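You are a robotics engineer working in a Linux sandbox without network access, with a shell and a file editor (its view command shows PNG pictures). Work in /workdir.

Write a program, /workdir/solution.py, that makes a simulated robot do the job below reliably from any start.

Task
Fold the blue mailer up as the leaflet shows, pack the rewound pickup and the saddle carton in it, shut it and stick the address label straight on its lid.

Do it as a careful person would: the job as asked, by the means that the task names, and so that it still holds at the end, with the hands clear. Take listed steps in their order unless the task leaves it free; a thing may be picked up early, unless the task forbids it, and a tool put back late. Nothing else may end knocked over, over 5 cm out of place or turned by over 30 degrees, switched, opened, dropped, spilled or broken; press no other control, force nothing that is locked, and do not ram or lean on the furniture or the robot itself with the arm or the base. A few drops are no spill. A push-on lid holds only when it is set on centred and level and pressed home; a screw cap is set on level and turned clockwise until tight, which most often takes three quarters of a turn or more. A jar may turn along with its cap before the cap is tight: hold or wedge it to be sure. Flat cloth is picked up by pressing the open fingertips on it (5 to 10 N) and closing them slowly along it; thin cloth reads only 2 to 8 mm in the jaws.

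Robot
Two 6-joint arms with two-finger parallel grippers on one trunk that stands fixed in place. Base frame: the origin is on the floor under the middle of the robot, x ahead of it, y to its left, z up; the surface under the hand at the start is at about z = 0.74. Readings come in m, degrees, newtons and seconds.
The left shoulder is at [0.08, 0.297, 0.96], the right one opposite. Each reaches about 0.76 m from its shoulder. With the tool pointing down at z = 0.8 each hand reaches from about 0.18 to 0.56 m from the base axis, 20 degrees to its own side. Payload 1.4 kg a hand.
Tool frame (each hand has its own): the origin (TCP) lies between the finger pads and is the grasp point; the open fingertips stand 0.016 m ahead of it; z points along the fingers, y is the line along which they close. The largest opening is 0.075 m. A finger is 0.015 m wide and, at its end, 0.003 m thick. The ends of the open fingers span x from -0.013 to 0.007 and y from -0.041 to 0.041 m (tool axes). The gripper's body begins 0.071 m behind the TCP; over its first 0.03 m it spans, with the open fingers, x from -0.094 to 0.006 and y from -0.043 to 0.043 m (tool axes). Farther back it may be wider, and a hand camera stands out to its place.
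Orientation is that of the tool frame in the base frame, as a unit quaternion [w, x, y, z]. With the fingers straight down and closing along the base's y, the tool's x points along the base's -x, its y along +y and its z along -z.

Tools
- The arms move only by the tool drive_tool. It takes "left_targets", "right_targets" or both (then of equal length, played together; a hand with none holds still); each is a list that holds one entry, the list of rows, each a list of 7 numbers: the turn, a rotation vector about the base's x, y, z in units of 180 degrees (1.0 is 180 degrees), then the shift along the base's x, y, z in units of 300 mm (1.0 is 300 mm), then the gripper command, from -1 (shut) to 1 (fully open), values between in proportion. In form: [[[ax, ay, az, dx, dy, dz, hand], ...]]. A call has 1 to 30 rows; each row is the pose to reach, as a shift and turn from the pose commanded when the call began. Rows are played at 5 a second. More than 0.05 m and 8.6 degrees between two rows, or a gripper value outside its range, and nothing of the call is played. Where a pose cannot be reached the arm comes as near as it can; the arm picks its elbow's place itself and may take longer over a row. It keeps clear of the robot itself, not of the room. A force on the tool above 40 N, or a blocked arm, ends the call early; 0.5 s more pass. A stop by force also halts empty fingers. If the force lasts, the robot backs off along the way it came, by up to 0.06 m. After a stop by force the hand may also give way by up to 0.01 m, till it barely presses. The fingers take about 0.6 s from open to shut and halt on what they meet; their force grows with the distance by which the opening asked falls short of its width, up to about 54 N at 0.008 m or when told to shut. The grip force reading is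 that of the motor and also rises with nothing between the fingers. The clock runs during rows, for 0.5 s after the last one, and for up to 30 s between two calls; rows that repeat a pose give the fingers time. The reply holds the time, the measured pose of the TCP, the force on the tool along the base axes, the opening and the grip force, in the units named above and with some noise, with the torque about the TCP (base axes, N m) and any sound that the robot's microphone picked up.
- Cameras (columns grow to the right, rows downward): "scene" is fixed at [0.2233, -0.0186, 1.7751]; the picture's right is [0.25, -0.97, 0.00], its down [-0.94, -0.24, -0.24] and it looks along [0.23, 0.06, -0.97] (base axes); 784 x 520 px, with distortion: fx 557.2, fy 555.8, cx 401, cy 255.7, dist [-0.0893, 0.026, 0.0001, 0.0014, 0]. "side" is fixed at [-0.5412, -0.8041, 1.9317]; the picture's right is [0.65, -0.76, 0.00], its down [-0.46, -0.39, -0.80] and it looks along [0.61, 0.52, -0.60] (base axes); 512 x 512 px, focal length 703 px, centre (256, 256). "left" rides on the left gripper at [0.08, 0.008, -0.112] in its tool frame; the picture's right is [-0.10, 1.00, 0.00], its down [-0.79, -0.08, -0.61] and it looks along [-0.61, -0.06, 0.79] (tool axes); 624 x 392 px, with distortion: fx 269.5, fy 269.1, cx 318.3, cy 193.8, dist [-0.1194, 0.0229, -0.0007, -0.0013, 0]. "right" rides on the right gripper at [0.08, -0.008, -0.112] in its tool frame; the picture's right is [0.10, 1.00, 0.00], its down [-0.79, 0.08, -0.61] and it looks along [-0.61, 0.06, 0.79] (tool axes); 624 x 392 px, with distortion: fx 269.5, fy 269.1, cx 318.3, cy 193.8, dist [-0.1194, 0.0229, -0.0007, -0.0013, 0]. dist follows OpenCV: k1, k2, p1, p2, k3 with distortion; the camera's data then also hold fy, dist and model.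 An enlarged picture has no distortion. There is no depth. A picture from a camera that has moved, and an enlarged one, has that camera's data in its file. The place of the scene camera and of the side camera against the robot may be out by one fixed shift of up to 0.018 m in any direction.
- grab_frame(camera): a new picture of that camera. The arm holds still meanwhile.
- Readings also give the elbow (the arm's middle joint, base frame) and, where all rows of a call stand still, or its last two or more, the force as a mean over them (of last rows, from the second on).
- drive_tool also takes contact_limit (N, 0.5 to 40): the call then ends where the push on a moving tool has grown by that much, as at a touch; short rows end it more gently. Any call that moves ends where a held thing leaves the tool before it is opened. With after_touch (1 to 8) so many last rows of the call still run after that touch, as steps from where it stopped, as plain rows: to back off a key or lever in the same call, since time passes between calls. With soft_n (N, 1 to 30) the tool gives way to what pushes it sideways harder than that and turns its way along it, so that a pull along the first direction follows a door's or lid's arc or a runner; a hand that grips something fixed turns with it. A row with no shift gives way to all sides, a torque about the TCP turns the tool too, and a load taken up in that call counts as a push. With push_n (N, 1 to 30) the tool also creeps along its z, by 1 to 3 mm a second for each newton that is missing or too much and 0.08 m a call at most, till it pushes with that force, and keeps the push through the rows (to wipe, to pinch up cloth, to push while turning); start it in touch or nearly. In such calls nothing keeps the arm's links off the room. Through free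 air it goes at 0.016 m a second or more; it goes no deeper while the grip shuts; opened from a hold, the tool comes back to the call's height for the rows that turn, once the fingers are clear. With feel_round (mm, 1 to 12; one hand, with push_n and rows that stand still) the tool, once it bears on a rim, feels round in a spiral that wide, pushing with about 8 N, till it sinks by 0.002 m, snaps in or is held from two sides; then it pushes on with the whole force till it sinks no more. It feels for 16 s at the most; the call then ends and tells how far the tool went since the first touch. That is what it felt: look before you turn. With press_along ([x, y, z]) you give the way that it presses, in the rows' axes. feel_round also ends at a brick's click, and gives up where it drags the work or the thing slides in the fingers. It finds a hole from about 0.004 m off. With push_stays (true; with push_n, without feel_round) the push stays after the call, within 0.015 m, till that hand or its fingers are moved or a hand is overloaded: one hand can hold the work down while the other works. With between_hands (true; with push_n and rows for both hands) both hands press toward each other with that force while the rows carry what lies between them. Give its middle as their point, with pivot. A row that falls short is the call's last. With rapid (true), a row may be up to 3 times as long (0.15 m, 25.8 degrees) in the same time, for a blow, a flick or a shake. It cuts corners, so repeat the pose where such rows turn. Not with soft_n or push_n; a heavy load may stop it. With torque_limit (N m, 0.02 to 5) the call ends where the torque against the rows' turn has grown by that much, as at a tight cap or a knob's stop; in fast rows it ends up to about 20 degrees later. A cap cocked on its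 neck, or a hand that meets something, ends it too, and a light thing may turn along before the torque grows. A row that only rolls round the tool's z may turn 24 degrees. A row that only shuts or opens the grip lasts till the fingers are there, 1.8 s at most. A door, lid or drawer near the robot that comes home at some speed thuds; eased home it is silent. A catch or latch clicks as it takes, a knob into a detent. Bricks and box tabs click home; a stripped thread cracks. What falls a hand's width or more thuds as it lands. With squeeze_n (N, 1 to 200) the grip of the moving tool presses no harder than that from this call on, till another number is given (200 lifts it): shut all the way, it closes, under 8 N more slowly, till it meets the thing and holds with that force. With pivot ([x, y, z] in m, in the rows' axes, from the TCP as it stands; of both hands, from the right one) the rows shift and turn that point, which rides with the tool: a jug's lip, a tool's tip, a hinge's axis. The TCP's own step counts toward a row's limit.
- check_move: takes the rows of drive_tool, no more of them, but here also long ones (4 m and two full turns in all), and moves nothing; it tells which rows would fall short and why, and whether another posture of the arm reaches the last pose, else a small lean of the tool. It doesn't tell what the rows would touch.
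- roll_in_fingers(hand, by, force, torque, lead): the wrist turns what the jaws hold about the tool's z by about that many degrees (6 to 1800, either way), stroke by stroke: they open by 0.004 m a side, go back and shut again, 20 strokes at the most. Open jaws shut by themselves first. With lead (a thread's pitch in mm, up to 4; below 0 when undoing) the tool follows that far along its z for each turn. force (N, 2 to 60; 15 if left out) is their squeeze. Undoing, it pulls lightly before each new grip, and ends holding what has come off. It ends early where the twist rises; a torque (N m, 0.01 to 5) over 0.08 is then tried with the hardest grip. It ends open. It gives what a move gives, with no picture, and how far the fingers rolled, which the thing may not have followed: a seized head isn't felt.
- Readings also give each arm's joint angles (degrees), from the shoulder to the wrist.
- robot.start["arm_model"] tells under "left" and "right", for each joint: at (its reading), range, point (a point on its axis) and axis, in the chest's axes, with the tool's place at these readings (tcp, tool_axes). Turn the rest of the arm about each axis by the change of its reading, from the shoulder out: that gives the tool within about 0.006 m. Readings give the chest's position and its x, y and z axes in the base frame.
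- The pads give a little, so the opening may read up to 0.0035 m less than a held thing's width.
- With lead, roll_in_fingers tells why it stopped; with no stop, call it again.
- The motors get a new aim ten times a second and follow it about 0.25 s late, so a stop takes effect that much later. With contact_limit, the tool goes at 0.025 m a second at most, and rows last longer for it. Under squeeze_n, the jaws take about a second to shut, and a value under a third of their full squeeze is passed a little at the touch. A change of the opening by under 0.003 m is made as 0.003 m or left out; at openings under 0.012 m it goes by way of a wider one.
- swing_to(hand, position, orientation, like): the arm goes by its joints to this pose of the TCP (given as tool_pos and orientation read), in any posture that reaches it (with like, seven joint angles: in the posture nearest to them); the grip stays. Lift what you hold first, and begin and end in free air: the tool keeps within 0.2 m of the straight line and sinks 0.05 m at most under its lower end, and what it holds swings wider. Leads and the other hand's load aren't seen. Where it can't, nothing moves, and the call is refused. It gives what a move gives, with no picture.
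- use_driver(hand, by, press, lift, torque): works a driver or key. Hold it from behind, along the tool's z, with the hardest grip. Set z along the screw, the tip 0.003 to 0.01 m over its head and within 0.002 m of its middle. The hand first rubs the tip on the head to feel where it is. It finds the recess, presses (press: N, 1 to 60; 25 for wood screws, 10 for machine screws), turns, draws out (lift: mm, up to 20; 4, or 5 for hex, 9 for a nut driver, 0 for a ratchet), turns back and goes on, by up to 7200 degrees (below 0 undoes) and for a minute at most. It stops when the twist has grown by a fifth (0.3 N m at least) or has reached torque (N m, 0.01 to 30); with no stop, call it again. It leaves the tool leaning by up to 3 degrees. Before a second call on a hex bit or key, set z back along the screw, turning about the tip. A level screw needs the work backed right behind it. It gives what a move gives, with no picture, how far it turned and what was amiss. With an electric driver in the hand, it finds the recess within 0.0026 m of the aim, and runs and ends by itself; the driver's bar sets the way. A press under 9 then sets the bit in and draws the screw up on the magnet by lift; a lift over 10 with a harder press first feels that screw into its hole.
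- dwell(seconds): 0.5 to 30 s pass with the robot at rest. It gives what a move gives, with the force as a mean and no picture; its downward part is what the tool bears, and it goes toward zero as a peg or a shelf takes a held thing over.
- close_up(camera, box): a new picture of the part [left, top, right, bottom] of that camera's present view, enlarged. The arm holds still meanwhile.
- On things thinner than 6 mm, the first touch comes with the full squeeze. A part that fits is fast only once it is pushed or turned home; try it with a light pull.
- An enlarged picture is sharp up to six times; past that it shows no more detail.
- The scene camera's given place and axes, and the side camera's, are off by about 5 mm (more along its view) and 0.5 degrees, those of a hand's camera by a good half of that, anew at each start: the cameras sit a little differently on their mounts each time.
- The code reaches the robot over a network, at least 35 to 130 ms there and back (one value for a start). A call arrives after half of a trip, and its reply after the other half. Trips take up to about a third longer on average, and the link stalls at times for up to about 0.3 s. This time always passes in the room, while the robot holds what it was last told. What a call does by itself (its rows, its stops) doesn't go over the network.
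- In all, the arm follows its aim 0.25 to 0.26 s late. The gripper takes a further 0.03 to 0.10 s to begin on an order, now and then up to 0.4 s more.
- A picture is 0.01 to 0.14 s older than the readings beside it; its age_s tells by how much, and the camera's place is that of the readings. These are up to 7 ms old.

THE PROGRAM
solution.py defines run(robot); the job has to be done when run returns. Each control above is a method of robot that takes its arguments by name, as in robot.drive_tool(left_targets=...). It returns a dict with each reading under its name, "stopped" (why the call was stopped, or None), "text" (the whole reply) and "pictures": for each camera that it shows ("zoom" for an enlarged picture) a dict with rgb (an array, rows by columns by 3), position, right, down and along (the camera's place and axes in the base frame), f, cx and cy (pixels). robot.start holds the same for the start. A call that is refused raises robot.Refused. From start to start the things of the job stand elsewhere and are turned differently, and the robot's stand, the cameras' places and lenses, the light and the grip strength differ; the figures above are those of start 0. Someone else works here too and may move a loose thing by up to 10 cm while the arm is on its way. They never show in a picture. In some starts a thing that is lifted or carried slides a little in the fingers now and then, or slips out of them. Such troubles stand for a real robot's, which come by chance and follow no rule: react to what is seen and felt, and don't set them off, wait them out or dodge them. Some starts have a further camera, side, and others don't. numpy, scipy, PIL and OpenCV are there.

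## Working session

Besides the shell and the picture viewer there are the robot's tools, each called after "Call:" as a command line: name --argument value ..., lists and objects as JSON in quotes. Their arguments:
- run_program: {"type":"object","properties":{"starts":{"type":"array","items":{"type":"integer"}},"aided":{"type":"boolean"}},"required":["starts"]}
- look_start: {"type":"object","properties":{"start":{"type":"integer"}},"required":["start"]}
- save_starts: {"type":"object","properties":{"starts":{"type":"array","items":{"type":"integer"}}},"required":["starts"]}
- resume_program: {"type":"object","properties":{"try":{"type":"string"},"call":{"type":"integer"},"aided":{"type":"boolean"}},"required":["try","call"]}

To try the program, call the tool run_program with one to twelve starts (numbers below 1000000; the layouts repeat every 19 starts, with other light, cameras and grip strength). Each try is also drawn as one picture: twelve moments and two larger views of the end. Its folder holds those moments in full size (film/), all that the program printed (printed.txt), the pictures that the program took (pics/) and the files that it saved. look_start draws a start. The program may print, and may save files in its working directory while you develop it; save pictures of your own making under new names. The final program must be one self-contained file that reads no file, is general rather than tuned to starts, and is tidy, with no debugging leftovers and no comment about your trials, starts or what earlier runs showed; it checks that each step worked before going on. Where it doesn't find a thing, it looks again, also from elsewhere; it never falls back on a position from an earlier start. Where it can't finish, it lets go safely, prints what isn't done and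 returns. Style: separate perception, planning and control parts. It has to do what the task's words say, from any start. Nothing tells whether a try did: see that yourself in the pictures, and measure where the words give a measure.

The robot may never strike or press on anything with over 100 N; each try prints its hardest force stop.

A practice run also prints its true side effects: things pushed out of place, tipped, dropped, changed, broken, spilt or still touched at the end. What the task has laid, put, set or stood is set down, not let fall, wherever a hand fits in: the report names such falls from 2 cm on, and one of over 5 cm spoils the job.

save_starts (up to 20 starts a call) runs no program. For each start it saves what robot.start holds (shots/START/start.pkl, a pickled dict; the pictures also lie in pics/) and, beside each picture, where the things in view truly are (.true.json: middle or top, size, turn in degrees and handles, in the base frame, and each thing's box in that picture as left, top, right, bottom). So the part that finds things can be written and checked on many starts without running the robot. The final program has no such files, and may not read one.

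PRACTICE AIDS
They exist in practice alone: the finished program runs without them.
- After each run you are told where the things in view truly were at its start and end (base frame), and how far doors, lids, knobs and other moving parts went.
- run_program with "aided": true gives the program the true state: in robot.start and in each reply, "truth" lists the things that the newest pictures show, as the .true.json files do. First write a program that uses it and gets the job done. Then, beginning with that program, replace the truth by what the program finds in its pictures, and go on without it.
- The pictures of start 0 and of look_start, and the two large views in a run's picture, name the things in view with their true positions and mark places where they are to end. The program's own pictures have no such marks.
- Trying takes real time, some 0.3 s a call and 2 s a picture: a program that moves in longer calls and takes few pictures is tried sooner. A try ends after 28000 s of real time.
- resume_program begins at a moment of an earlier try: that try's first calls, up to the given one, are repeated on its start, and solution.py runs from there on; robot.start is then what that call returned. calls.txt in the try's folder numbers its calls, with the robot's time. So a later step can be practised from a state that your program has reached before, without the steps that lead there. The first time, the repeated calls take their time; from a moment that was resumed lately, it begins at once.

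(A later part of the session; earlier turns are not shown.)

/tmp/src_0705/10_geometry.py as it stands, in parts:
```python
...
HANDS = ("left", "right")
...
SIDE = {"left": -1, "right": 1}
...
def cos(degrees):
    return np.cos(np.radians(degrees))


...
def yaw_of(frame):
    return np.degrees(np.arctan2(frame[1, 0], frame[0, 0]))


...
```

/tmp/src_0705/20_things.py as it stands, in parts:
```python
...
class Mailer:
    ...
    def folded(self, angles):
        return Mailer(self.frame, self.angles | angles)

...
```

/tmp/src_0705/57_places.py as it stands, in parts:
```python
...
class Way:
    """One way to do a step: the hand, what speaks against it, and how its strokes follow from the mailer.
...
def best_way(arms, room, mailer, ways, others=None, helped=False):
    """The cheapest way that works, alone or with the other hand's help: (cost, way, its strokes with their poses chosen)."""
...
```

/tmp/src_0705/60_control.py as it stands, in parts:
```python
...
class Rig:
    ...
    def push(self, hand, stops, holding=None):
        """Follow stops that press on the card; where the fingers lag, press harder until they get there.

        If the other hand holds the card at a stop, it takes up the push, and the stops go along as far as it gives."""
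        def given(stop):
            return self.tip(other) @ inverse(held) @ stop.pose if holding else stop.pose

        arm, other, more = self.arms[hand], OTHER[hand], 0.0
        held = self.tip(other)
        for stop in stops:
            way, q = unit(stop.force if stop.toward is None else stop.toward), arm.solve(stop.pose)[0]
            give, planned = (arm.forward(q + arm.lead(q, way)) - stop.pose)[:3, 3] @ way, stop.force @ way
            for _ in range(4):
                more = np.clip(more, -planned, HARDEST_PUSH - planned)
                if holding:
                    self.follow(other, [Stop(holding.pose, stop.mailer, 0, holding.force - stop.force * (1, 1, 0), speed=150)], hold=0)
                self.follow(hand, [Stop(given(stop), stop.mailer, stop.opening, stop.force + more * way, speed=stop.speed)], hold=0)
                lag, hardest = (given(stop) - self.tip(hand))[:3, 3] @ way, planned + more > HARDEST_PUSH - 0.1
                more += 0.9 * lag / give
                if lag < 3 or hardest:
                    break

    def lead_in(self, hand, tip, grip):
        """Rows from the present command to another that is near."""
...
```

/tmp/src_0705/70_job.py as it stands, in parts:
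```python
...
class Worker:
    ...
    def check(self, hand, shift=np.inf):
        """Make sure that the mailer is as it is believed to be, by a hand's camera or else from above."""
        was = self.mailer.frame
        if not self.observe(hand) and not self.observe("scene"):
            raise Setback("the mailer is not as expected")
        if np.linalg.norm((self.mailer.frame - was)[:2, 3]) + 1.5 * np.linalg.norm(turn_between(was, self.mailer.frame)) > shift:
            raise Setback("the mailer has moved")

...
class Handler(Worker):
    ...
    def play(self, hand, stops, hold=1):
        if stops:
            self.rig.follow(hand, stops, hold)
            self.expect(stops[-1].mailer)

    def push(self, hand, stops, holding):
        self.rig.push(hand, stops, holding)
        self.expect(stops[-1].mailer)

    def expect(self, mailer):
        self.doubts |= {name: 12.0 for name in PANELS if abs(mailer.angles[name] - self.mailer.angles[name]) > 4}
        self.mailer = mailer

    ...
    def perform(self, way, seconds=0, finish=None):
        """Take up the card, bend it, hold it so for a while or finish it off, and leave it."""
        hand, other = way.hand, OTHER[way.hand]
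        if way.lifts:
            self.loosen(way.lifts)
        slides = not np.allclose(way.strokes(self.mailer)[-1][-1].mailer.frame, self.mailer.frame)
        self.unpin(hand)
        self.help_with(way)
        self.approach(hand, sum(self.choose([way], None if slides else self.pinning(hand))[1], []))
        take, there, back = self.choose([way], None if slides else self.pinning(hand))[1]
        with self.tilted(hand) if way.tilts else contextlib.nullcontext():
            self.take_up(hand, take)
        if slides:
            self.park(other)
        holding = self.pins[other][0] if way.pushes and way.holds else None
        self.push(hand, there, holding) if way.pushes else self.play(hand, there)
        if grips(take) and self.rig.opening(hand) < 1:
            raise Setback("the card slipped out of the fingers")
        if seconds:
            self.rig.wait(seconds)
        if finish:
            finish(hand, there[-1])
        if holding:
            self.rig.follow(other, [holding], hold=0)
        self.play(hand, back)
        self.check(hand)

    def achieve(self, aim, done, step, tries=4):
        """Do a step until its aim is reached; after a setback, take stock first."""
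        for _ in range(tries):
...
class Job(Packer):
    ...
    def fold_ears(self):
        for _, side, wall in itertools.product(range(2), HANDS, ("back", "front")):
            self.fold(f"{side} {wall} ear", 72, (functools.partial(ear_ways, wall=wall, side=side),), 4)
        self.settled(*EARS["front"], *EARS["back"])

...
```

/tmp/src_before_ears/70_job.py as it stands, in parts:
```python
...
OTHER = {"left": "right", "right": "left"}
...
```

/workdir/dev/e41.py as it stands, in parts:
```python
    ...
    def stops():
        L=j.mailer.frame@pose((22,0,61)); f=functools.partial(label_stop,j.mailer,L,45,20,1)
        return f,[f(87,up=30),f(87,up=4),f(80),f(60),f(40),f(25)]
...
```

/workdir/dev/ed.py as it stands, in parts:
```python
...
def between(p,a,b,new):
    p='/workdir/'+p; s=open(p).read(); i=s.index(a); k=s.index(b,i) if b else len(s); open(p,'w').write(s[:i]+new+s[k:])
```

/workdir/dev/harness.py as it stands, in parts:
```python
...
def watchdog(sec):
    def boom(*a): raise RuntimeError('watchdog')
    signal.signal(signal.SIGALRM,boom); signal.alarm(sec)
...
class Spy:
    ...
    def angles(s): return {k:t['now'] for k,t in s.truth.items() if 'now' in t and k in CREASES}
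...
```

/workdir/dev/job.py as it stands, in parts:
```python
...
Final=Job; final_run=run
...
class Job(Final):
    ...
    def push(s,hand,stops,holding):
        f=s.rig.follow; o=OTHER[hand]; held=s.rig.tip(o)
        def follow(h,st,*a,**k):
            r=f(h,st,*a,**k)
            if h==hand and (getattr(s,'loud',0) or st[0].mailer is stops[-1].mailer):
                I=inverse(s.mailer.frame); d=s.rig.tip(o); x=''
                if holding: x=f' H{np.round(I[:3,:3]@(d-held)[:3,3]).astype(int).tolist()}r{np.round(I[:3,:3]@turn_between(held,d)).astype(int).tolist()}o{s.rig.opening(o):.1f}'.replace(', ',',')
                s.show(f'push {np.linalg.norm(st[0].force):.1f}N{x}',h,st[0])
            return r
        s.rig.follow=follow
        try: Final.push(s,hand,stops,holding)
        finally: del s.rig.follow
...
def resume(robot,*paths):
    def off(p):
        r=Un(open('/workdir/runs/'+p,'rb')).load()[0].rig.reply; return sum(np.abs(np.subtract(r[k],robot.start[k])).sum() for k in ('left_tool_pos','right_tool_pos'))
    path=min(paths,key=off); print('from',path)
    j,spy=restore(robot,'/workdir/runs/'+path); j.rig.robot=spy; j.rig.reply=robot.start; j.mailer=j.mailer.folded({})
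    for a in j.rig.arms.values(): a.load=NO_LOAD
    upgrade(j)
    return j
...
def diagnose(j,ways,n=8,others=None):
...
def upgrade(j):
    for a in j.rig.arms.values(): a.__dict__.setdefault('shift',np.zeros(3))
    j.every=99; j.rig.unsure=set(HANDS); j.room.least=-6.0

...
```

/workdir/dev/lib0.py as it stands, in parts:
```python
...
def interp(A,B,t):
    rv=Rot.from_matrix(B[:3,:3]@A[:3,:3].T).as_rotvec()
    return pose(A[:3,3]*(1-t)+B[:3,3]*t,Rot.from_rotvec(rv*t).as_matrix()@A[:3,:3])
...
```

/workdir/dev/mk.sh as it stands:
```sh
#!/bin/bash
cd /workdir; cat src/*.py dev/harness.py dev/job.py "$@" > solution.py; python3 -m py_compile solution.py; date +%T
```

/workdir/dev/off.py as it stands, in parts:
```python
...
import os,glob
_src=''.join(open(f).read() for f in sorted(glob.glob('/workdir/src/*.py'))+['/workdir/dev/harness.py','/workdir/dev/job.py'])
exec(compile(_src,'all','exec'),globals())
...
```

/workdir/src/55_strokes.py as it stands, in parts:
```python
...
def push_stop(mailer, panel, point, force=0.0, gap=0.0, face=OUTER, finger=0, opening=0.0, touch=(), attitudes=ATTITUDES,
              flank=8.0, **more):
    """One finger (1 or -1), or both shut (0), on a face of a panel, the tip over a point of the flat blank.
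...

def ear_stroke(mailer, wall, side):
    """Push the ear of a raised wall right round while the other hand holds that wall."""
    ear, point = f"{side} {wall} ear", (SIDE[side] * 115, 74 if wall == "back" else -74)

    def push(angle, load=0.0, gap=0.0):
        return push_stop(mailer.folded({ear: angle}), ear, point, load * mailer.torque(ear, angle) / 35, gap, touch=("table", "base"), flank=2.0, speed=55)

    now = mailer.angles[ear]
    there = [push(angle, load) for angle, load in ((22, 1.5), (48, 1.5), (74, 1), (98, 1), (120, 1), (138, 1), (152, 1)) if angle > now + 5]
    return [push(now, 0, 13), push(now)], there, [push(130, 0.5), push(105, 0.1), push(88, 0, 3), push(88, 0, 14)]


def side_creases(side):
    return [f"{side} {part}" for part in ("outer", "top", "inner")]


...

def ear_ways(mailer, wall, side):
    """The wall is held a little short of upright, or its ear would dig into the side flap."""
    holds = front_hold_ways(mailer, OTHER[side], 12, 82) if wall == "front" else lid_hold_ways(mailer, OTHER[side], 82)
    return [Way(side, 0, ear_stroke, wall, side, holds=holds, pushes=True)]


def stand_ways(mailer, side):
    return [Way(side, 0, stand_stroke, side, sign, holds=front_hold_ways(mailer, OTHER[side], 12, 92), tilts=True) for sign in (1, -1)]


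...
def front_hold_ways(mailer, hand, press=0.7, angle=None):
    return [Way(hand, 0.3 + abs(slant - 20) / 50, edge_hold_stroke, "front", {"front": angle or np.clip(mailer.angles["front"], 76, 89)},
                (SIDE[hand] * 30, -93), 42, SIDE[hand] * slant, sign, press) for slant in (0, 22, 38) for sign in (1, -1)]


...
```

```bash
cd /workdir; for n in 39 41 47; do echo "#### $n"; sed -n '/===== fold_ears/,/===== roll_sides/p' runs/106_start$n/log.txt | grep -v "^CK\|^cost\|pin \|File\|\^\|~" | cut -c1-150 | head -48; done
```

```text
#### 39
===== fold_ears
[135] seen r d[1,-2,-1]y0 front=85 back=79 lbe=6 rfe=0!-8
WAY left ear_stroke['back','left'] (351,-81,-101) 24@150c-46 36@170c-51 36@-150c-48 48@-150c-50
[138] seen l d[0,0,0]y-1 front=85 back=79 lbe=6 rfe=0!-8
[139] 2/2 l[-119,58,14] e[-2,-2,-3] F[0,2,0] o0.0 M[0,1]y0t0 rfe=-8/0
[140] 8/8 l[-53,33,8] e[-4,1,-7] F[0,1,-2] o0.0 M[0,1]y0t0 rfe=-8/0 lfe=-8/0 back=74/84 lbe=15/152
[142] 4/4 l[-101,19,22] e[0,0,-3] F[1,-2,1] o0.0 M[0,1]y0t0 rfe=-8/0 lfe=-8/0 back=74/79 lbe=15/88
[143] seen l d[0,2,-1]y1 front=85 back=70!74 lid=8 lfe=0!-8 lbe=19?7 rfe=0!-8
WAY left ear_stroke['back','left'] (353,-80,-100) 36@170c-51 36@-170c-50 48@-150c-50 48@-150c-50
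[145] seen l d[0,-1,-1]y-1 front=85 back=72 lid=7 lbe=19 rfe=0!-8
[146] 2/2 l[-120,52,15] e[-2,-1,-4] F[-1,3,-1] o0.0 M[0,0]y0t0 rfe=-8/0
[147] 7/7 l[-56,27,5] e[-6,-5,-10] F[-1,2,1] o0.0 M[0,0]y0t0 rfe=-8/0 lfe=-8/0 back=73/84 lbe=130/152
[149] 4/4 l[-103,20,24] e[-1,-2,-4] F[0,-1,0] o0.0 M[0,0]y0t0 rfe=-8/0 lfe=-8/0 back=62/72 lbe=71/88
[150] seen l d[1,1,1]y1 front=85 back=60 lfe=0!-8 lbe=79!71 rfe=0!-8
WAY left ear_stroke['front','left'] (352,-81,-100) 24@-150c-25 24@180c-24
[152] seen l d[1,-1,1]y0 front=85 back=59 lfe=0!-8 lbe=74 rfe=0!-8
[153] 2/2 l[-117,-63,19] e[0,-3,0] F[0,-1,0] o0.0 M[-1,0]y-0t0 rfe=-8/0 lfe=-6/0
[154] 8/8 l[-72,-56,8] e[-21,-27,-7] F[-6,-2,5] o0.0 M[0,2]y-1t1 rfe=-8/0 lfe=24/152 front=102/85
[156] 4/4 l[-103,-29,19] e[0,-12,-3] F[1,0,-1] o0.0 M[0,7]y-4t0 rfe=-8/0 lfe=21/88 front=96/85
[157] seen l d[-2,10,0]y-4 front=92!96 back=60 lfe=88?12!21 lbe=75 rfe=0!-8
[162] seen s d[1,1,1]y-1 front=90 back=66 lbe=71 rfe=0!-8 rbe=3!-1 rw=4
[164] seen r d[-2,0,-1]y-1 front=88 back=62 lfe=0!9 lbe=70 rfe=0!-8
WAY left ear_stroke['front','left'] (362,-81,-106) 36@-150c-28 36@-170c-28 36@170c-25 24@180c-24
[167] seen l d[2,-3,0]y1 front=86 back=61 lfe=1!9 lbe=73 rfe=0!-8
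[168] 2/2 l[-117,-59,19] e[0,0,1] F[-1,-1,1] o0.0 M[-1,1]y0t0 rfe=-8/0 lfe=9/1
[169] 8/8 l[-75,-59,7] e[-25,-30,-8] F[-9,-3,6] o0.0 M[1,4]y-1t1 rfe=-8/0 lfe=32/152 front=98/86
[171] 4/4 l[-102,-36,17] e[0,-19,-4] F[0,0,-1] o0.0 M[2,4]y-1t0 rfe=-8/0 lfe=29/88 front=95/86
[172] seen l d[1,5,0]y-1 front=92 back=60 lfe=88!29 lbe=75 rfe=0!-8
r ['back', 'right'] 14 0=feeder:-8b36
WAY left strokes[] (364,-85,-106)->(320,-100,-110) 22@-178c180 22@-179c178 22@179c176
[176] seen l d[8,9,0]y-5 front=83 back=63 lfe=87!16 lbe=71 rfe=0!-8
[177] 4/4 l[-31,-53,44] e[-1,0,1] F[-1,-2,1] o2.5 M[0,2]y1t0 rfe=-8/0 lfe=16/87 front=88/89
[178] 3/3 l[-4,-96,44] e[1,1,1] F[0,3,1] o2.5 M[3,4]y-0t0 rfe=-8/0 lfe=16/87
[179] 4/4 l[-46,-58,77] e[0,-1,-4] F[0,0,0] o44.1 M[3,5]y-0t0 rfe=-8/0 lfe=16/87
[180] seen l d[1,2,1]y0 front=89 back=63 lfe=86!16 lbe=71 rfe=0!-8
[182] seen l d[2,-1,-1]y-0 front=87 back=63 lfe=86!16 lbe=72 rfe=0!-8
WAY right ear_stroke['back','right'] (321,-103,-110) 48@30c147 36@30c-159 60@-0c-102 48@-0c-105
[185] seen r d[0,2,1]y0 front=88 back=63 lfe=86!16 lbe=72
[186] 2/2 r[118,65,11] e[1,-1,-2] F[0,2,-1] o0.0 M[0,-1]y-0t0 lfe=16/86
[187] 8/8 r[53,28,11] e[1,1,-4] F[2,-1,0] o0.0 M[0,-1]y-0t0 rbe=147/152 rfe=-8/0 lfe=16/86 back=74/84
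[189] 4/4 r[98,26,34] e[-1,-2,1] F[-1,1,-1] o0.0 M[1,0]y-0t0 rbe=85/88 rfe=-8/0 lfe=16/86 back=74/63
[190] seen r d[0,0,-2]y-0 front=89 back=73 lfe=86!16 lbe=72 rfe=1!-8 rbe=84
r ['front', 'right'] 14 8.6
WAY left strokes[] (322,-104,-110)->(360,-100,-100) 22@-178c180 22@-172c-175 22@-167c-170
[194] seen l d[-1,2,0]y0 front=85 back=74 lfe=87!16 lbe=72 rfe=1!-8 rbe=86
[195] 4/4 l[-32,-54,45] e[-2,-2,2] F[-3,-2,1] o2.5 M[0,0]y1t0 rfe=-8/1 lfe=16/87
[196] 3/3 l[-38,-20,45] e[-2,4,1] F[0,-1,0] o2.5 M[2,6]y-0t0 rfe=-8/1 lfe=16/87
[197] 4/4 l[-45,-57,77] e[1,-1,-5] F[0,0,-1] o44.5 M[2,6]y-0t0 rfe=-8/1 lfe=16/87
#### 41
===== fold_ears
[139] seen r d[-1,-2,-1]y-0 front=83 back=78 lbe=4
WAY left ear_stroke['back','left'] (367,-79,-102) 36@170c-73 36@-170c-70 48@-150c-50 48@-150c-50
[142] seen l d[3,-3,-2]y-0 front=83 back=79 lbe=5
[143] 2/2 l[-119,61,15] e[-2,0,-3] F[0,4,-1] o0.0 M[-1,2]y0t0 
[144] 8/8 l[-53,27,8] e[-4,-5,-7] F[-1,1,0] o0.0 M[-1,2]y0t0 lbe=113/152 back=60/84
[146] 4/4 l[-101,20,24] e[1,1,-2] F[0,0,-1] o0.0 M[-1,2]y0t0 lbe=65/88 back=60/79
[147] seen l d[-1,5,1]y0 front=83 back=57 lid=4 lbe=68
WAY left ear_stroke['back','left'] (369,-81,-103) 48@-150c-50 48@-135c-45 48@-150c-50
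[149] seen l d[2,-2,0]y-1 front=83 back=56!60 lid=5 lbe=68
[150] 2/2 l[-102,36,35] e[-1,1,2] F[0,1,-1] o0.0 M[-1,0]y0t0 back=62/56
[151] 5/5 l[-53,27,7] e[-4,-5,-8] F[0,2,0] o0.0 M[-1,0]y0t0 lbe=115/152 back=55/84
[153] 4/4 l[-101,22,27] e[0,-9,-9] F[0,-1,-3] o0.0 M[-1,0]y0t0 lbe=64/88 back=53/56
[154] seen l d[-2,3,1]y1 front=83 back=49 lbe=68
WAY left ear_stroke['back','left'] (369,-81,-103) 48@-150c-50 48@-135c-45 48@-150c-50
[156] seen l d[2,-3,0]y-1 front=84 back=55!60 lid=5 lbe=68!62
[157] 2/2 l[-102,35,32] e[-1,-1,-2] F[-1,2,-1] o0.0 M[-1,1]y0t0 back=62/55
[158] 5/5 l[-53,28,7] e[-4,-4,-8] F[-1,2,0] o0.0 M[-1,1]y0t0 lbe=116/152 back=55/84
[160] 4/4 l[-102,23,28] e[-1,-9,-8] F[1,-1,-3] o0.0 M[-1,1]y0t0 lbe=65/88 back=52/55
[161] seen l d[-2,3,0]y1 front=83 back=49 lbe=69
WAY left ear_stroke['back','left'] (369,-81,-103) 48@-150c-50 48@-135c-45 48@-150c-50
[163] seen l d[2,-2,0]y-1 front=84 back=55!60 lid=5 lbe=69!64
[164] 2/2 l[-103,34,32] e[-2,-2,-2] F[-1,1,-2] o0.0 M[-1,1]y0t0 back=62/55
[165] 5/5 l[-53,27,6] e[-4,-4,-8] F[-2,-2,1] o0.0 M[-1,1]y0t0 lbe=116/152 back=55/84
[167] 4/4 l[-103,22,27] e[-1,-9,-9] F[0,-1,-2] o0.0 M[-1,1]y0t0 lbe=65/88 back=53/55
[168] seen l d[-2,3,0]y1 front=83 back=50 lbe=68
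WAY left ear_stroke['back','left'] (369,-81,-103) 48@-150c-50 48@-135c-45 48@-150c-50
[170] seen l d[2,-3,0]y-1 front=83 back=55!60 lid=5 lbe=68!64
[171] 2/2 l[-103,34,32] e[-2,-2,-2] F[-1,1,-1] o0.0 M[0,1]y0t0 back=62/55
[172] 5/5 l[-54,27,7] e[-5,-5,-8] F[-1,2,1] o0.0 M[0,1]y0t0 lbe=115/152 back=57/84
[174] 4/4 l[-102,23,27] e[-1,-8,-9] F[1,-1,-2] o0.0 M[0,1]y0t0 lbe=65/88 back=52/55
[175] seen l d[-2,3,0]y1 front=83 back=49 lbe=68
    self.fold(f"{side} {wall} ear", 72, (functools.partial(ear_ways, wall=wall, side=side),), 4)
    self.achieve(f"fold the {name}", lambda: self.mailer.angles[name] > least, step, 5)
    raise Trouble(f"could not {aim}")
<run_path>.Trouble: could not fold the left back ear

#### 47
===== fold_ears
[151] seen r d[0,-2,-1]y-1 front=87 back=77 lbe=8?12 rfe=0!-5 rbe=9!3
WAY left ear_stroke['back','left'] (348,52,-100) 36@150c6 36@170c2 36@-170c-2 36@-150c-6
[154] seen l d[0,2,0]y0 front=87 back=78 lbe=8 rfe=0!-5 rbe=9!3
[155] 2/2 l[-118,55,16] e[-1,0,-2] F[-2,4,-2] o0.0 M[0,0]y-0t0 rbe=3/9 rfe=-5/0
[156] 7/7 l[-54,30,12] e[-4,-1,-3] F[-1,-2,0] o0.0 M[0,0]y-0t0 rbe=4/9 back=74/84 rfe=-5/0 lbe=146/152 lfe=-5/0
[158] 4/4 l[-103,18,24] e[-1,-2,-2] F[1,0,-1] o0.0 M[0,0]y-0t0 rbe=4/9 back=74/78 rfe=-5/0 lbe=85/88 lfe=-5/0
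[159] seen l d[1,-1,-1]y0 front=86 back=78 lfe=0!-5 lbe=89?12 rfe=0!-5 rbe=9!4
[164] seen s d[-3,1,0]y0 front=86 back=74 lfe=0!-5 lbe=88 rbe=7
[166] seen r d[0,-1,0]y0 front=85 back=73 lfe=0!-5 lbe=88 rfe=0!-5 rbe=8!4
WAY left ear_stroke['front','left'] (350,53,-99) 36@-170c-50
[169] seen l d[1,-2,0]y-0 front=85 back=72 lfe=0!-5 lbe=88 rfe=0!-5 rbe=8!4
[170] 2/2 l[-119,-64,17] e[-2,0,0] F[1,-1,1] o0.0 M[0,1]y0t0 rfe=-5/0
[171] 8/8 l[-54,-33,11] e[-3,-4,-4] F[-1,2,-1] o0.0 M[0,1]y0t0 rfe=-5/0 front=79/85 lfe=157/152
[173] 4/4 l[-100,-19,19] e[1,-2,-3] F[1,0,-1] o0.0 M[0,1]y0t0 rfe=-5/0 front=79/85 lfe=91/88
[174] seen l d[-1,2,0]y0 front=79 back=73 lfe=90 lbe=84 rfe=0!-5 rbe=8!4
[178] seen l d[-2,1,1]y0 front=80 back=74 lfe=92 lbe=85 rfe=0!-5 rbe=5
WAY right ear_stroke['back','right'] (352,55,-99) 48@45c-45 60@-0c-63 60@-20c-111 36@-30c-132
[181] seen r d[7,-1,-1]y-0 front=82 back=72 lfe=92 lbe=85 rbe=5
[182] 2/2 r[118,66,14] e[0,0,-1] F[0,2,-1] o0.0 M[-3,0]y-0t0 
[183] 8/8 r[58,28,4] e[8,-4,-11] F[2,0,-2] o0.0 M[-3,0]y-0t0 rbe=118/152 back=71/84 rfe=-5/0
[185] 4/4 r[103,22,28] e[1,0,-2] F[-2,1,1] o0.0 M[-3,0]y-0t0 rbe=65/88 back=60/72 rfe=-5/0
[186] seen r d[-5,1,0]y-0 front=86!79 back=59 lfe=92 lbe=85 rfe=0!-5 rbe=69
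[189] seen l d[-3,-1,1]y0 front=80 back=60 lfe=93 lbe=85 rfe=0!-5 rbe=69
WAY right ear_stroke['back','right'] (351,56,-99) 48@-15c-126 48@-30c-130 48@-45c-135 36@-30c-132
[192] seen r d[2,1,-1]y-0 front=77 back=59 lfe=93 lbe=85 rfe=0!-5 rbe=68
[193] 2/2 r[100,35,33] e[0,1,1] F[1,0,1] o0.0 M[0,-1]y0t0 rfe=-5/0
[194] 5/5 r[57,29,4] e[8,-3,-11] F[0,1,-1] o0.0 M[0,0]y0t0 rbe=118/152 back=61/84 rfe=-5/0
[196] 4/4 r[105,24,29] e[3,-5,-6] F[-1,0,-2] o0.0 M[0,0]y0t0 rbe=65/88 back=55/59 rfe=-5/0
[197] seen r d[0,0,0]y0 front=77 back=51!55 lid=7 lfe=93 lbe=85 rfe=0!-5 rbe=69
WAY right ear_stroke['back','right'] (351,53,-99) 36@-10c50 48@-15c54 36@-10c50
[199] seen r d[0,-1,0]y1 front=77 back=58 lfe=93 lbe=85 rbe=66
[200] 2/2 r[106,33,32] e[2,-2,0] F[1,0,0] o0.0 M[0,1]y-0t0 rfe=-5/0
[201] 5/5 r[57,27,9] e[7,-4,-6] F[2,-1,1] o0.0 M[0,1]y-0t0 rbe=126/152 back=65/84 rfe=-5/0
[203] 4/4 r[104,28,31] e[3,-2,-4] F[-1,-1,-1] o0.0 M[0,1]y-0t0 rbe=71/88 back=60/58 rfe=-5/0
[204] seen r d[1,2,-1]y-0 front=76 back=59 lfe=93 lbe=84 rfe=0!-5 rbe=71 rw=4!0
WAY right ear_stroke['back','right'] (352,52,-99) 36@-10c50 48@-15c54 36@-10c50
[206] seen r d[0,1,0]y-0 front=77 back=59 lfe=93 lbe=84 rbe=70 rw=4!0
[207] 2/2 r[103,33,34] e[1,-1,1] F[2,-2,1] o0.0 M[0,-1]y0t0 rfe=-5/0
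[208] 5/5 r[57,27,10] e[7,-3,-5] F[3,-2,2] o0.0 M[0,-1]y0t0 rbe=128/152 back=64/84 rfe=-5/0
[210] 4/4 r[104,28,33] e[2,-1,-2] F[1,-1,-1] o0.0 M[0,-1]y0t0 rbe=74/88 back=61/59 rfe=-5/0
[211] seen r d[0,0,0]y0 front=76 back=59 lfe=93 lbe=84 rfe=0!-5 rbe=74 rw=5!0
WAY right ear_stroke['front','right'] (352,52,-99) 36@-50c6 24@-60c23 36@10c51 48@30c52
[213] seen r d[-2,-2,1]y-0 front=74!79 back=59 lfe=93 lbe=83 rfe=0!-5 rbe=75 rw=4
[214] 2/2 r[117,-60,18] e[0,0,1] F[1,0,0] o0.0 M[0,1]y0t0 front=79/74
[215] 8/8 r[57,-32,12] e[7,-2,-3] F[2,0,0] o0.0 M[0,1]y0t0 rfe=146/152 front=78/84
[217] 4/4 r[99,-21,26] e[-2,0,-2] F[-1,0,-1] o0.0 M[0,1]y0t0 rfe=85/88 front=78/74
[218] seen r d[1,3,-1]y-0 front=79 back=61 lfe=93 lbe=83 rfe=91?8!85 rbe=74 rw=4
```

```bash
cd /workdir; python3 - <<'E'
import sys; sys.path.insert(0,'dev'); from ed import *
S='src/55_strokes.py'; C='src/60_control.py'; J='src/70_job.py'
between(S,'def ear_stroke(','def side_creases','''def ear_stroke(mailer, wall, side):
    """Push the ear of a raised wall right round. The front wall is held meanwhile; the back wall leans with the push."""
    s, w, ear = SIDE[side], 1 if wall == "back" else -1, f"{side} {wall} ear"

    def push(angle, load=0.0, gap=0.0):
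        torque = load * mailer.torque(ear, angle)
        state = mailer.folded({ear: angle, wall: mailer.angles[wall] + (wall == "back") * torque * cos(angle) / 7})
        return push_stop(state, ear, (s * 114, w * np.interp(angle, (50, 100), (70, 75))), torque / 34, gap, touch=("table", "base"), flank=1.5, speed=55)

    now = mailer.angles[ear]
    there = [push(angle, load) for angle, load in ((22, 2), (48, 1.7), (74, 1.2), (98, 1), (120, 1), (138, 1), (152, 1)) if angle > now + 5]
    return [push(now, 0, 13), push(now)], there, [push(130, 0.5), push(105, 0.1), push(88, 0, 3), push(88, 0, 14)]


''')
between(S,'def ear_ways(','def stand_ways','''def ear_ways(mailer, wall, side):
    """The front wall is held a little short of upright, or its ear would dig into the side flap."""
    return [Way(side, 0, ear_stroke, wall, side, holds=front_hold_ways(mailer, OTHER[side], 12, 83), pushes=True)]


''')
sub(C,'''where the fingers lag, press harder until they get there.
''','''where the fingers lag, press harder until they get there. Gives the last lag.
''')
sub(C,'''                if lag < 3 or hardest:
                    break
''','''                if lag < 3 or hardest:
                    break
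        return lag
''')
sub(J,'''        self.rig.push(hand, stops, holding)
        self.expect(stops[-1].mailer)
''','''        """Push along some stops; gives whether the fingers got to the last one."""
        lag = self.rig.push(hand, stops, holding)
        self.expect(stops[-1].mailer)
        return lag < 15
''')
sub(J,'''        self.push(hand, there, holding) if way.pushes else self.play(hand, there)
''','''        before = self.mailer
        arrived = self.push(hand, there, holding) if way.pushes else self.play(hand, there)
''')
sub(J,'''        self.play(hand, back)
        self.check(hand)
''','''        self.play(hand, back)
        if holding and not arrived:
            self.expect(before)
        self.check(hand)
''')
sub('dev/job.py',"try: Final.push(s,hand,stops,holding)","try: return Final.push(s,hand,stops,holding)")
E
cat > /tmp/t.py <<'E'
import sys; sys.path.insert(0,'/workdir/dev'); from off import *
for n in (38,39,41,45,47,48,50,51,53,56):
    j=job(f'106_start{n}/ck_raise_walls.pkl'); upgrade(j); m=j.mailer; P=lambda f:'-' if f is None else f'({f[0,3]:.0f},{f[1,3]:.0f},{yaw_of(f):.0f})'
    t=time.time(); o=[]
    for wall in ('back','front'):
        for side in HANDS:
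            o.append(f'{side[0]}{wall[0]} {best_way(j.rig.arms,j.room,m,ear_ways(m,wall,side),helped=True)[0]:.1f}')
    print(n,P(m.frame),*o,f'{time.time()-t:.0f}s',flush=True)
for n in (50,):
    j=job(f'106_start{n}/ck_raise_walls.pkl'); upgrade(j); m=j.mailer; diagnose(j,ear_ways(m,'back','right'),1)
E
python3 /tmp/t.py
```

```text
38 (449,83,-89) lb 1.7 rb 1.8 lf 1.4 rf 1.4 5s
39 (353,-80,-101) lb 1.5 rb inf lf 1.5 rf 2.7 4s
41 (368,-81,-102) lb 1.7 rb 1.7 lf 1.5 rf 3.2 5s
45 (368,24,-101) lb 1.5 rb 1.7 lf 1.4 rf 2.5 5s
47 (350,53,-99) lb 1.4 rb 1.8 lf 1.4 rf 2.3 5s
48 (368,-63,-100) lb 1.6 rb 1.6 lf 1.4 rf 2.8 5s
50 (371,-1,-101) lb 1.6 rb 3.9 lf 1.4 rf 2.7 5s
51 (363,-31,-84) lb 1.6 rb 1.6 lf 2.8 rf 1.4 5s
53 (403,84,-90) lb 1.4 rb 2.0 lf 1.4 rf 1.5 5s
56 (369,20,-100) lb 1.5 rb inf lf 1.4 rf 2.5 4s
r ['back', 'right'] 13 3.4
```

```bash
cd /workdir; cat > dev/r.py <<'E'
def run(robot):
    watchdog(900); j=resume(robot,*[f'106_start{n}/ck_raise_walls.pkl' for n in (39,41,47)]); j.fold_ears()
E
dev/mk.sh dev/r.py; sed -n '/===== fold_flaps/,$p' runs/106_start53/log.txt | grep -v "^CK\|File\|\^\|~" | cut -c1-170 | head -60
```

```text
07:09:37
===== fold_flaps
cost 11.6
l [10] 14 0.6
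WAY left strokes[] (411,185,-49)->(300,180,-60) 1@-90c-180 1@-93c177 1@-96c174 1@-101c169
[277] seen l d[2,4,0]y0 
[278] 4/4 l[-29,-52,44] e[1,1,1] F[0,1,1] o2.3 M[-1,1]y-0t0 
[279] 5/5 l[-107,-133,44] e[3,3,2] F[3,2,2] o2.3 M[0,6]y0t1 
[280] 4/4 l[-33,-53,83] e[-3,0,-2] F[-1,1,0] o44.5 M[0,6]y0t0 
[281] seen l d[1,7,0]y1 
WAY right lid_hold_stroke['right',-52,-1,91,91] (306,183,-59) 52@-1c-179
[284] seen r d[0,-2,-1]y-0 
[285] 4/4 r[60,51,108] e[1,1,3] F[0,-3,2] o2.3 M[0,3]y-0t0 
[286] 2/2 r[60,51,105] e[1,1,1] F[0,-3,6] o2.3 M[0,3]y-0t0 
WAY left tuck_stroke[10] (305,182,-59) 12@135c-91 0@-180c-90
[288] seen l d[0,5,2]y-1 
[289] 2/2 l[10,52,199] e[0,1,0] F[1,1,1] o0.0 M[0,-1]y0t0 
[311] push 4.7N H[-1,-2,0]r[1,0,1]o2.3 l[10,11,144] e[0,6,3] F[1,0,6] o0.0 M[1,-3]y2t0 tuck=115/120
[314] 4/4 l[10,14,186] e[0,0,-3] F[-1,-1,-2] o0.0 M[1,-3]y1t0 tuck=68/67
[315] seen l d[0,-1,0]y1 lid=4 tuck=65
cost 6.5
WAY right edge_hold_stroke['front',(30,-93),42,0,-1,12] (309,185,-58) 1@-90c-0
[320] seen r d[0,-1,1]y-1 
[321] 4/4 r[29,-53,44] e[-1,-1,2] F[1,-1,-1] o2.3 M[0,2]y-0t0 
[322] 1/1 r[28,-55,42] e[-2,-3,0] F[1,-1,11] o2.3 M[0,2]y-0t0 
WAY left wing_stroke['left'] (308,184,-60) 36@130c6 48@150c11 60@160c16 60@160c16
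[324] seen l d[3,-2,-3]y-1 
[325] 2/2 l[-107,53,87] e[-2,0,-2] F[-1,1,0] o0.0 M[-1,2]y0t0 
[343] push 1.6N H[-2,-4,0]r[-1,0,0]o2.3 l[-45,32,105] e[-2,2,0] F[-3,1,-2] o0.0 M[0,1]y0t0 lw=151/155
[346] 4/4 l[-91,13,102] e[1,-1,0] F[2,-1,1] o0.0 M[0,1]y0t0 lw=88/88
[347] seen l d[-1,2,1]y1 lw=87
cost 2.5
WAY left edge_hold_stroke['front',(-30,-93),42,0,1,12] (309,183,-60) 1@-90c180
[352] seen l d[-2,1,0]y1 
[353] 4/4 l[-29,-52,45] e[1,0,2] F[0,0,2] o2.3 M[1,1]y-0t0 
[354] 1/1 l[-28,-52,44] e[2,0,1] F[0,0,12] o2.3 M[1,1]y-0t0 
WAY right wing_stroke['right'] (309,185,-59) 60@-10c-106 72@-30c-125 60@-30c-128
[356] seen r d[-1,-3,-4]y-1 
[357] 2/2 r[106,59,82] e[1,0,-7] F[0,5,-2] o0.7 M[1,2]y0t1 
[379] push 3.7N H[0,0,0]r[0,0,3]o2.3 r[43,43,106] e[6,6,-1] F[2,-6,-2] o0.7 M[-4,8]y4t0 rw=60/155 lid=-26/-5
[382] 4/4 r[92,12,97] e[-1,-2,-5] F[-1,2,-1] o0.7 M[-3,7]y4t0 rw=37/88
[383] seen r d[-4,7,0]y3 rw=36
cost 2.3
WAY left edge_hold_stroke['front',(-30,-93),42,0,1,12] (311,191,-57) 1@-90c-180
[386] seen l d[0,2,5]y2 rw=37
[387] 4/4 l[-29,-52,43] e[1,0,1] F[0,0,1] o2.3 M[-1,1]y-0t0 
[388] 1/1 l[-29,-53,43] e[1,-1,0] F[0,0,11] o2.3 M[-1,1]y-0t0 
WAY right wing_stroke['right'] (313,192,-55) 48@-15c-126 60@-20c-123 72@-20c-118 60@-20c-123
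[390] seen r d[1,-3,0]y1 rw=34
[391] 2/2 r[105,37,84] e[1,-1,-4] F[0,4,-2] o0.7 M[-1,2]y-1t0 
[403] push 3.3N H[1,-2,0]r[0,0,0]o2.3 r[47,42,111] e[6,11,5] F[1,5,-2] o0.7 M[-1,2]y0t0 rw=0/155 lid=-17/-5
[406] 4/4 r[91,13,100] e[-1,-1,-2] F[-1,-1,-1] o0.7 M[-1,2]y0t0 rw=12/88
[407] seen r d[-1,2,-6]y-1 rw=0?9!12
cost 2.7
WAY left edge_hold_stroke['front',(-30,-93),42,0,1,12] (312,192,-56) 1@-90c-180
[410] seen l d[0,2,5]y1 rw=0!12
[411] 4/4 l[-30,-52,44] e[0,0,1] F[0,-1,0] o2.3 M[0,-1]y-0t0 rw=12/0
[412] 1/1 l[-29,-53,44] e[1,-1,1] F[0,0,13] o2.3 M[0,-1]y-0t0 rw=12/0
WAY right wing_stroke['right'] (313,193,-55) 60@-20c-123 72@-20c-118 60@-20c-123
[414] seen r d[0,-5,0]y-0 rw=0!12
[415] 2/2 r[105,61,84] e[0,-1,-5] F[1,3,0] o0.7 M[0,2]y0t0 rw=18/0
```

Call:
resume_program --try "106_start39" --call 132 --aided true

```text
start 39: the program ran to its end; ended at 611 s after 148 calls; force stops 0; side effects: ret box front is still touched; picture: runs/109_start39/film.png
truly, at the start (base frame, m): blue mailer middle [0.305, -0.059, 0.741], turned -92.0 degrees; rewound pickup middle [0.241, 0.216, 0.748], turned -56.0 degrees; blue mailer inside top [0.309, -0.059, 0.743], turned -92.0 degrees; saddle carton middle [0.501, 0.115, 0.748], turned 38.0 degrees; address label middle [0.454, -0.279, 0.815], turned -86.0 degrees; blue mailer right wall top middle [0.299, -0.204, 0.741], turned to -0.0 degrees (shut 90.0, open 0.0); blue mailer right inner wall middle [0.298, -0.235, 0.741], turned to -0.0 degrees (shut 90.0, open 0.0); blue mailer right outer wall middle [0.3, -0.171, 0.741], turned to -0.0 degrees (shut 90.0, open 0.0); blue mailer right back ear middle [0.38, -0.164, 0.741], turned to 0.0 degrees (shut 90.0, open 0.0); blue mailer right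 front ear middle [0.222, -0.158, 0.741], turned to -0.0 degrees (shut 90.0, open 0.0); label feeder middle [0.497, -0.276, 0.777], turned -86.0 degrees; blue mailer right lid wing middle [0.461, -0.158, 0.741], turned to 0.0 degrees (shut 90.0, open 0.0); blue mailer left front ear middle [0.23, 0.046, 0.741], turned to -0.0 degrees (shut 90.0, open 0.0); blue mailer back wall middle [0.385, -0.062, 0.741], turned to -0.0 degrees (shut 90.0, open 0.0); blue mailer left outer wall middle [0.309, 0.053, 0.741], turned to -0.0 degrees (shut 90.0, open 0.0); blue mailer left wall top middle [0.311, 0.086, 0.741], turned to -0.0 degrees (shut 90.0, open 0.0)
truly, at the end (base frame, m): blue mailer middle [0.323, -0.062, 0.742], turned -103.0 degrees; rewound pickup middle [0.465, 0.249, 0.748], turned 1.0 degrees; blue mailer inside top [0.327, -0.062, 0.743], turned -103.0 degrees; saddle carton middle [0.562, 0.238, 0.748], turned 2.0 degrees; address label middle [0.454, -0.279, 0.815], turned -86.0 degrees; blue mailer right front ear middle [0.273, -0.134, 0.772], turned to 86.2 degrees (shut 90.0, open 0.0); blue mailer right outer wall middle [0.299, -0.171, 0.742], turned to 0.6 degrees (shut 90.0, open 0.0); blue mailer front wall middle [0.269, -0.049, 0.77], turned to 82.2 degrees (shut 90.0, open 0.0); blue mailer left front ear middle [0.308, 0.022, 0.772], turned to 94.2 degrees (shut 90.0, open 0.0); blue mailer right wall top middle [0.292, -0.203, 0.742], turned to 0.7 degrees (shut 90.0, open 0.0); blue mailer right back ear middle [0.346, -0.149, 0.776], turned to 88.1 degrees (shut 90.0, open 0.0); blue mailer right inner wall middle [0.285, -0.234, 0.743], turned to -0.0 degrees (shut 90.0, open 0.0); blue mailer left outer wall middle [0.348, 0.048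, 0.742], turned to 0.7 degrees (shut 90.0, open 0.0); blue mailer left back ear middle [0.382, 0.01, 0.776], turned to 84.3 degrees (shut 90.0, open 0.0); blue mailer right lid wing middle [0.397, -0.173, 0.84], turned to -9.7 degrees (shut 90.0, open 0.0); blue mailer left wall top middle [0.355, 0.08, 0.742], turned to 0.4 degrees (shut 90.0, open 0.0)
truly, parts that move: blue mailer right wall top turns from 90 (shut) to 0 (open) degrees: -0 at the start, -0 to 0.9 on the way, 0.7 at the end; blue mailer right inner wall turns from 90 (shut) to 0 (open) degrees: -0 at the start, -0 to -0 on the way, -0 at the end; blue mailer right outer wall turns from 90 (shut) to 0 (open) degrees: -0 at the start, -0.1 to 1.1 on the way, 0.6 at the end; blue mailer right back ear turns from 90 (shut) to 0 (open) degrees: 0 at the start, -2.5 to 150.5 on the way, 88.1 at the end; blue mailer right front ear turns from 90 (shut) to 0 (open) degrees: -0 at the start, -19.1 to 147.2 on the way, 86.2 at the end; blue mailer right lid wing turns from 90 (shut) to 0 (open) degrees: 0 at the start, -27.9 to 5.4 on the way, -9.7 at the end; blue mailer left front ear turns from 90 (shut) to 0 (open) degrees: -0 at the start, -19.1 to 160.9 on the way, 94.2 at the end; blue mailer back wall turns from 90 (shut) to 0 (open) degrees: -0 at the start, -0.3 to 98.3 on the way, 67.5 at the end
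 edge_hold_stroke['front',(-30,-93),42,-38,1,12] (336,-62,-104) 39@-171c175
[229] seen l d[7,-4,0]y-2 front=82 back=75 lfe=94 lbe=85 rfe=0!-8 rbe=53 rw=0!-10
[230] 4/4 l[-30,-57,44] e[0,0,2] F[-1,0,1] o2.5 M[0,0]y1t0 rfe=-8/0 rw=-10/0
[231] 1/1 l[-33,-57,42] e[-3,0,0] F[-1,1,14] o2.5 M[0,0]y1t0 rfe=-8/0 rw=-10/0
WAY right ear_stroke['back','right'] (330,-67,-106) 36@10c-155 24@-0c-156 24@-30c-155 12@-45c-157
[233] seen r d[1,0,0]y0 front=81 back=74 lfe=94 lbe=85 rfe=0!-8 rbe=53 rw=0!-10
[234] 2/2 r[107,35,24] e[1,0,-2] F[1,2,-1] o0.0 M[0,0]y0t0 rfe=-8/0 rw=-10/0
[244] push 0.9N H[0,-2,0]r[0,0,0]o2.5 r[53,44,29] e[2,1,0] F[3,-3,1] o0.0 M[0,0]y0t0 rbe=150/152 rfe=-8/0 rw=-10/0 back=68/63
[247] 4/4 r[103,25,31] e[0,0,-1] F[-2,1,0] o0.0 M[0,0]y0t0 rbe=88/88 rfe=-8/0 rw=-10/0 back=67/74
[248] seen r d[-1,0,0]y0 front=83 back=66 lfe=94 lbe=85 rfe=0!-8 rbe=87 rw=0!-10
CK 248 248
cost 7.0
WAY left edge_hold_stroke['front',(-30,-93),42,-38,1,12] (330,-68,-106) 39@-171c175
[252] seen l d[-1,-1,0]y1 front=84 back=67 lfe=95 lbe=85 rfe=0!-8 rbe=89
[253] 4/4 l[-29,-56,44] e[1,0,2] F[0,0,0] o2.5 M[1,1]y1t0 rfe=-8/0
[254] 1/1 l[-33,-56,42] e[-3,1,-1] F[1,-1,12] o2.5 M[1,1]y1t0 rfe=-8/0
WAY right ear_stroke['front','right'] (329,-67,-105) 12@-0c23 12@-45c23 12@-0c46 48@30c19
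  !![255] None ["right hand out of reach, approached as far as the arm can: row 20 (row 20: the arm would meet the robot's body; short by 0.007 m and 0.0 degrees)"]
  !![256] None ["right hand out of reach, approached as far as the arm can: row 2 (row 2: the arm would meet the robot's body; short by 0.004 m and 0.0 degrees)"]
[258] seen r d[4,2,-1]y-0 front=82 back=68 lfe=95 lbe=85 rfe=0!-8 rbe=90
  !![259] None ["right hand out of reach, approached as far as the arm can: row 1 (row 1: the arm would meet the robot's body; short by 0.008 m and 0.0 degrees)"]
  !![260] None ["right hand out of reach, approached as far as the arm can: row 3 (row 3: the arm would meet the robot's body; short by 0.004 m and 0.0 degrees)"]
[261] 2/2 r[111,-63,21] e[-3,1,3] F[0,0,1] o0.0 M[-1,0]y0t0 
  !![263] None ["right hand out of reach, approached as far as the arm can: row 1 (row 1: the arm would meet the robot's body; short by 0.004 m and 6.0 degrees)"]
[276] push 0.3N H[1,2,1]r[0,0,0]o2.5 r[50,-30,32] e[-4,2,3] F[0,3,-2] o0.0 M[-2,1]y0t0 rfe=147/152
[279] 4/4 r[95,-22,32] e[-6,-1,4] F[-1,-1,0] o0.0 M[-1,1]y0t0 rfe=86/88 rw=-10/0
[280] seen r d[1,0,-1]y1 front=84 back=67 lfe=95 lbe=85 rfe=87 rbe=90 rw=0!-10
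CK 280 280
```

```bash
cd /workdir; grep -v "^CK\|^cost\|/4 \|1/1" runs/109_start39/printed.txt | cut -c1-175 | head -44
```

```text
from 106_start39/ck_raise_walls.pkl
WAY right edge_hold_stroke['front',(30,-93),42,22,-1,12] (353,-80,-101) 23@-17c3
[136] seen r d[0,-1,-1]y0 front=87 back=79 lfe=0!-8 lbe=6 rfe=0!-8
WAY left ear_stroke['back','left'] (352,-80,-101) 36@150c-21 36@170c-25 36@-170c-28 48@-150c-33
[142] seen l d[1,3,1]y-0 front=80 back=79 lfe=0!-8 lbe=6 rfe=0!-8
[143] 2/2 l[-116,54,12] e[-2,-4,-7] F[0,1,-2] o0.9 M[-1,-1]y0t0 rfe=-8/0 lfe=-8/0
[157] push 1.3N H[-1,-2,0]r[0,0,0]o2.5 l[-54,42,34] e[-2,1,3] F[-1,-3,2] o0.9 M[-1,-1]y0t0 rfe=-8/0 lfe=-8/0 back=60/67 lbe=144/152
[161] seen l d[-4,-3,-2]y-1 front=80 back=59 lfe=0!-8 lbe=84 rfe=0!-8
WAY right edge_hold_stroke['front',(30,-93),42,22,-1,12] (352,-77,-101) 23@-17c3
[164] seen r d[3,0,2]y1 front=82 back=60 lfe=0!-8 lbe=86 rfe=0!-8
WAY left ear_stroke['front','left'] (351,-79,-101) 36@-170c-28 36@170c-25
[168] seen l d[0,2,0]y1 front=82 back=58 lfe=0!-8 lbe=86 rfe=0!-8
[169] 2/2 l[-115,-65,18] e[-1,-2,0] F[0,-3,1] o0.9 M[0,0]y-0t0 rfe=-8/0
[189] seen l d[-1,0,-2]y-1 front=83 back=58 lfe=95 lbe=85 rfe=0!-8
r ['back', 'right'] 13 0=back:-15b74 1=rbe:-11b60
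WAY left strokes[] (353,-78,-101)->(320,-80,-110) 23@-163c177 23@-168c173 23@-172c168
[193] seen l d[0,-2,2]y0 front=83 back=60 lfe=95 lbe=85 rfe=0!-8
[195] 3/3 l[-29,-78,43] e[2,3,1] F[1,2,1] o2.5 M[1,5]y1t0 rfe=-8/0
[197] seen l d[0,4,0]y1 front=82 back=62 lfe=94 lbe=84 rfe=0!-8
WAY left edge_hold_stroke['front',(-30,-93),42,-22,1,12] (324,-81,-109) 23@-163c177
[199] seen l d[0,0,0]y0 front=82 back=62 lfe=94 lbe=84 rfe=0!-8
WAY right ear_stroke['back','right'] (324,-81,-109) 60@-20c-111 60@-10c-106 36@10c-129 12@-0c-157
[203] seen r d[0,-2,-2]y0 front=83 back=61 lfe=94 lbe=84
[204] 2/2 r[114,73,7] e[0,-1,-3] F[-1,-1,-2] o0.0 M[-1,2]y0t0 rfe=-8/0
[222] push 5.4N H[-15,2,-1]r[-1,2,6]o3.6 r[43,99,23] e[17,36,-5] F[12,0,1] o0.0 M[-28,11]y12t4 rbe=50/152 rw=-28/0 back=91/49
[226] seen r d[-22,7,1]y5 front=82 back=77 lfe=94 lbe=84 rfe=0!-8 rbe=53 rw=0!-10
WAY left edge_hold_stroke['front',(-30,-93),42,-38,1,12] (336,-62,-104) 39@-171c175
[229] seen l d[7,-4,0]y-2 front=82 back=75 lfe=94 lbe=85 rfe=0!-8 rbe=53 rw=0!-10
WAY right ear_stroke['back','right'] (330,-67,-106) 36@10c-155 24@-0c-156 24@-30c-155 12@-45c-157
[233] seen r d[1,0,0]y0 front=81 back=74 lfe=94 lbe=85 rfe=0!-8 rbe=53 rw=0!-10
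[234] 2/2 r[107,35,24] e[1,0,-2] F[1,2,-1] o0.0 M[0,0]y0t0 rfe=-8/0 rw=-10/0
[244] push 0.9N H[0,-2,0]r[0,0,0]o2.5 r[53,44,29] e[2,1,0] F[3,-3,1] o0.0 M[0,0]y0t0 rbe=150/152 rfe=-8/0 rw=-10/0 back=68/63
[248] seen r d[-1,0,0]y0 front=83 back=66 lfe=94 lbe=85 rfe=0!-8 rbe=87 rw=0!-10
WAY left edge_hold_stroke['front',(-30,-93),42,-38,1,12] (330,-68,-106) 39@-171c175
[252] seen l d[-1,-1,0]y1 front=84 back=67 lfe=95 lbe=85 rfe=0!-8 rbe=89
WAY right ear_stroke['front','right'] (329,-67,-105) 12@-0c23 12@-45c23 12@-0c46 48@30c19
  !![255] None ["right hand out of reach, approached as far as the arm can: row 20 (row 20: the arm would meet the robot's body; short by 0.007 m and 0.0 degrees)"]
  !![256] None ["right hand out of reach, approached as far as the arm can: row 2 (row 2: the arm would meet the robot's body; short by 0.004 m and 0.0 degrees)"]
[258] seen r d[4,2,-1]y-0 front=82 back=68 lfe=95 lbe=85 rfe=0!-8 rbe=90
  !![259] None ["right hand out of reach, approached as far as the arm can: row 1 (row 1: the arm would meet the robot's body; short by 0.008 m and 0.0 degrees)"]
  !![260] None ["right hand out of reach, approached as far as the arm can: row 3 (row 3: the arm would meet the robot's body; short by 0.004 m and 0.0 degrees)"]
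[261] 2/2 r[111,-63,21] e[-3,1,3] F[0,0,1] o0.0 M[-1,0]y0t0 
  !![263] None ["right hand out of reach, approached as far as the arm can: row 1 (row 1: the arm would meet the robot's body; short by 0.004 m and 6.0 degrees)"]
[276] push 0.3N H[1,2,1]r[0,0,0]o2.5 r[50,-30,32] e[-4,2,3] F[0,3,-2] o0.0 M[-2,1]y0t0 rfe=147/152
```

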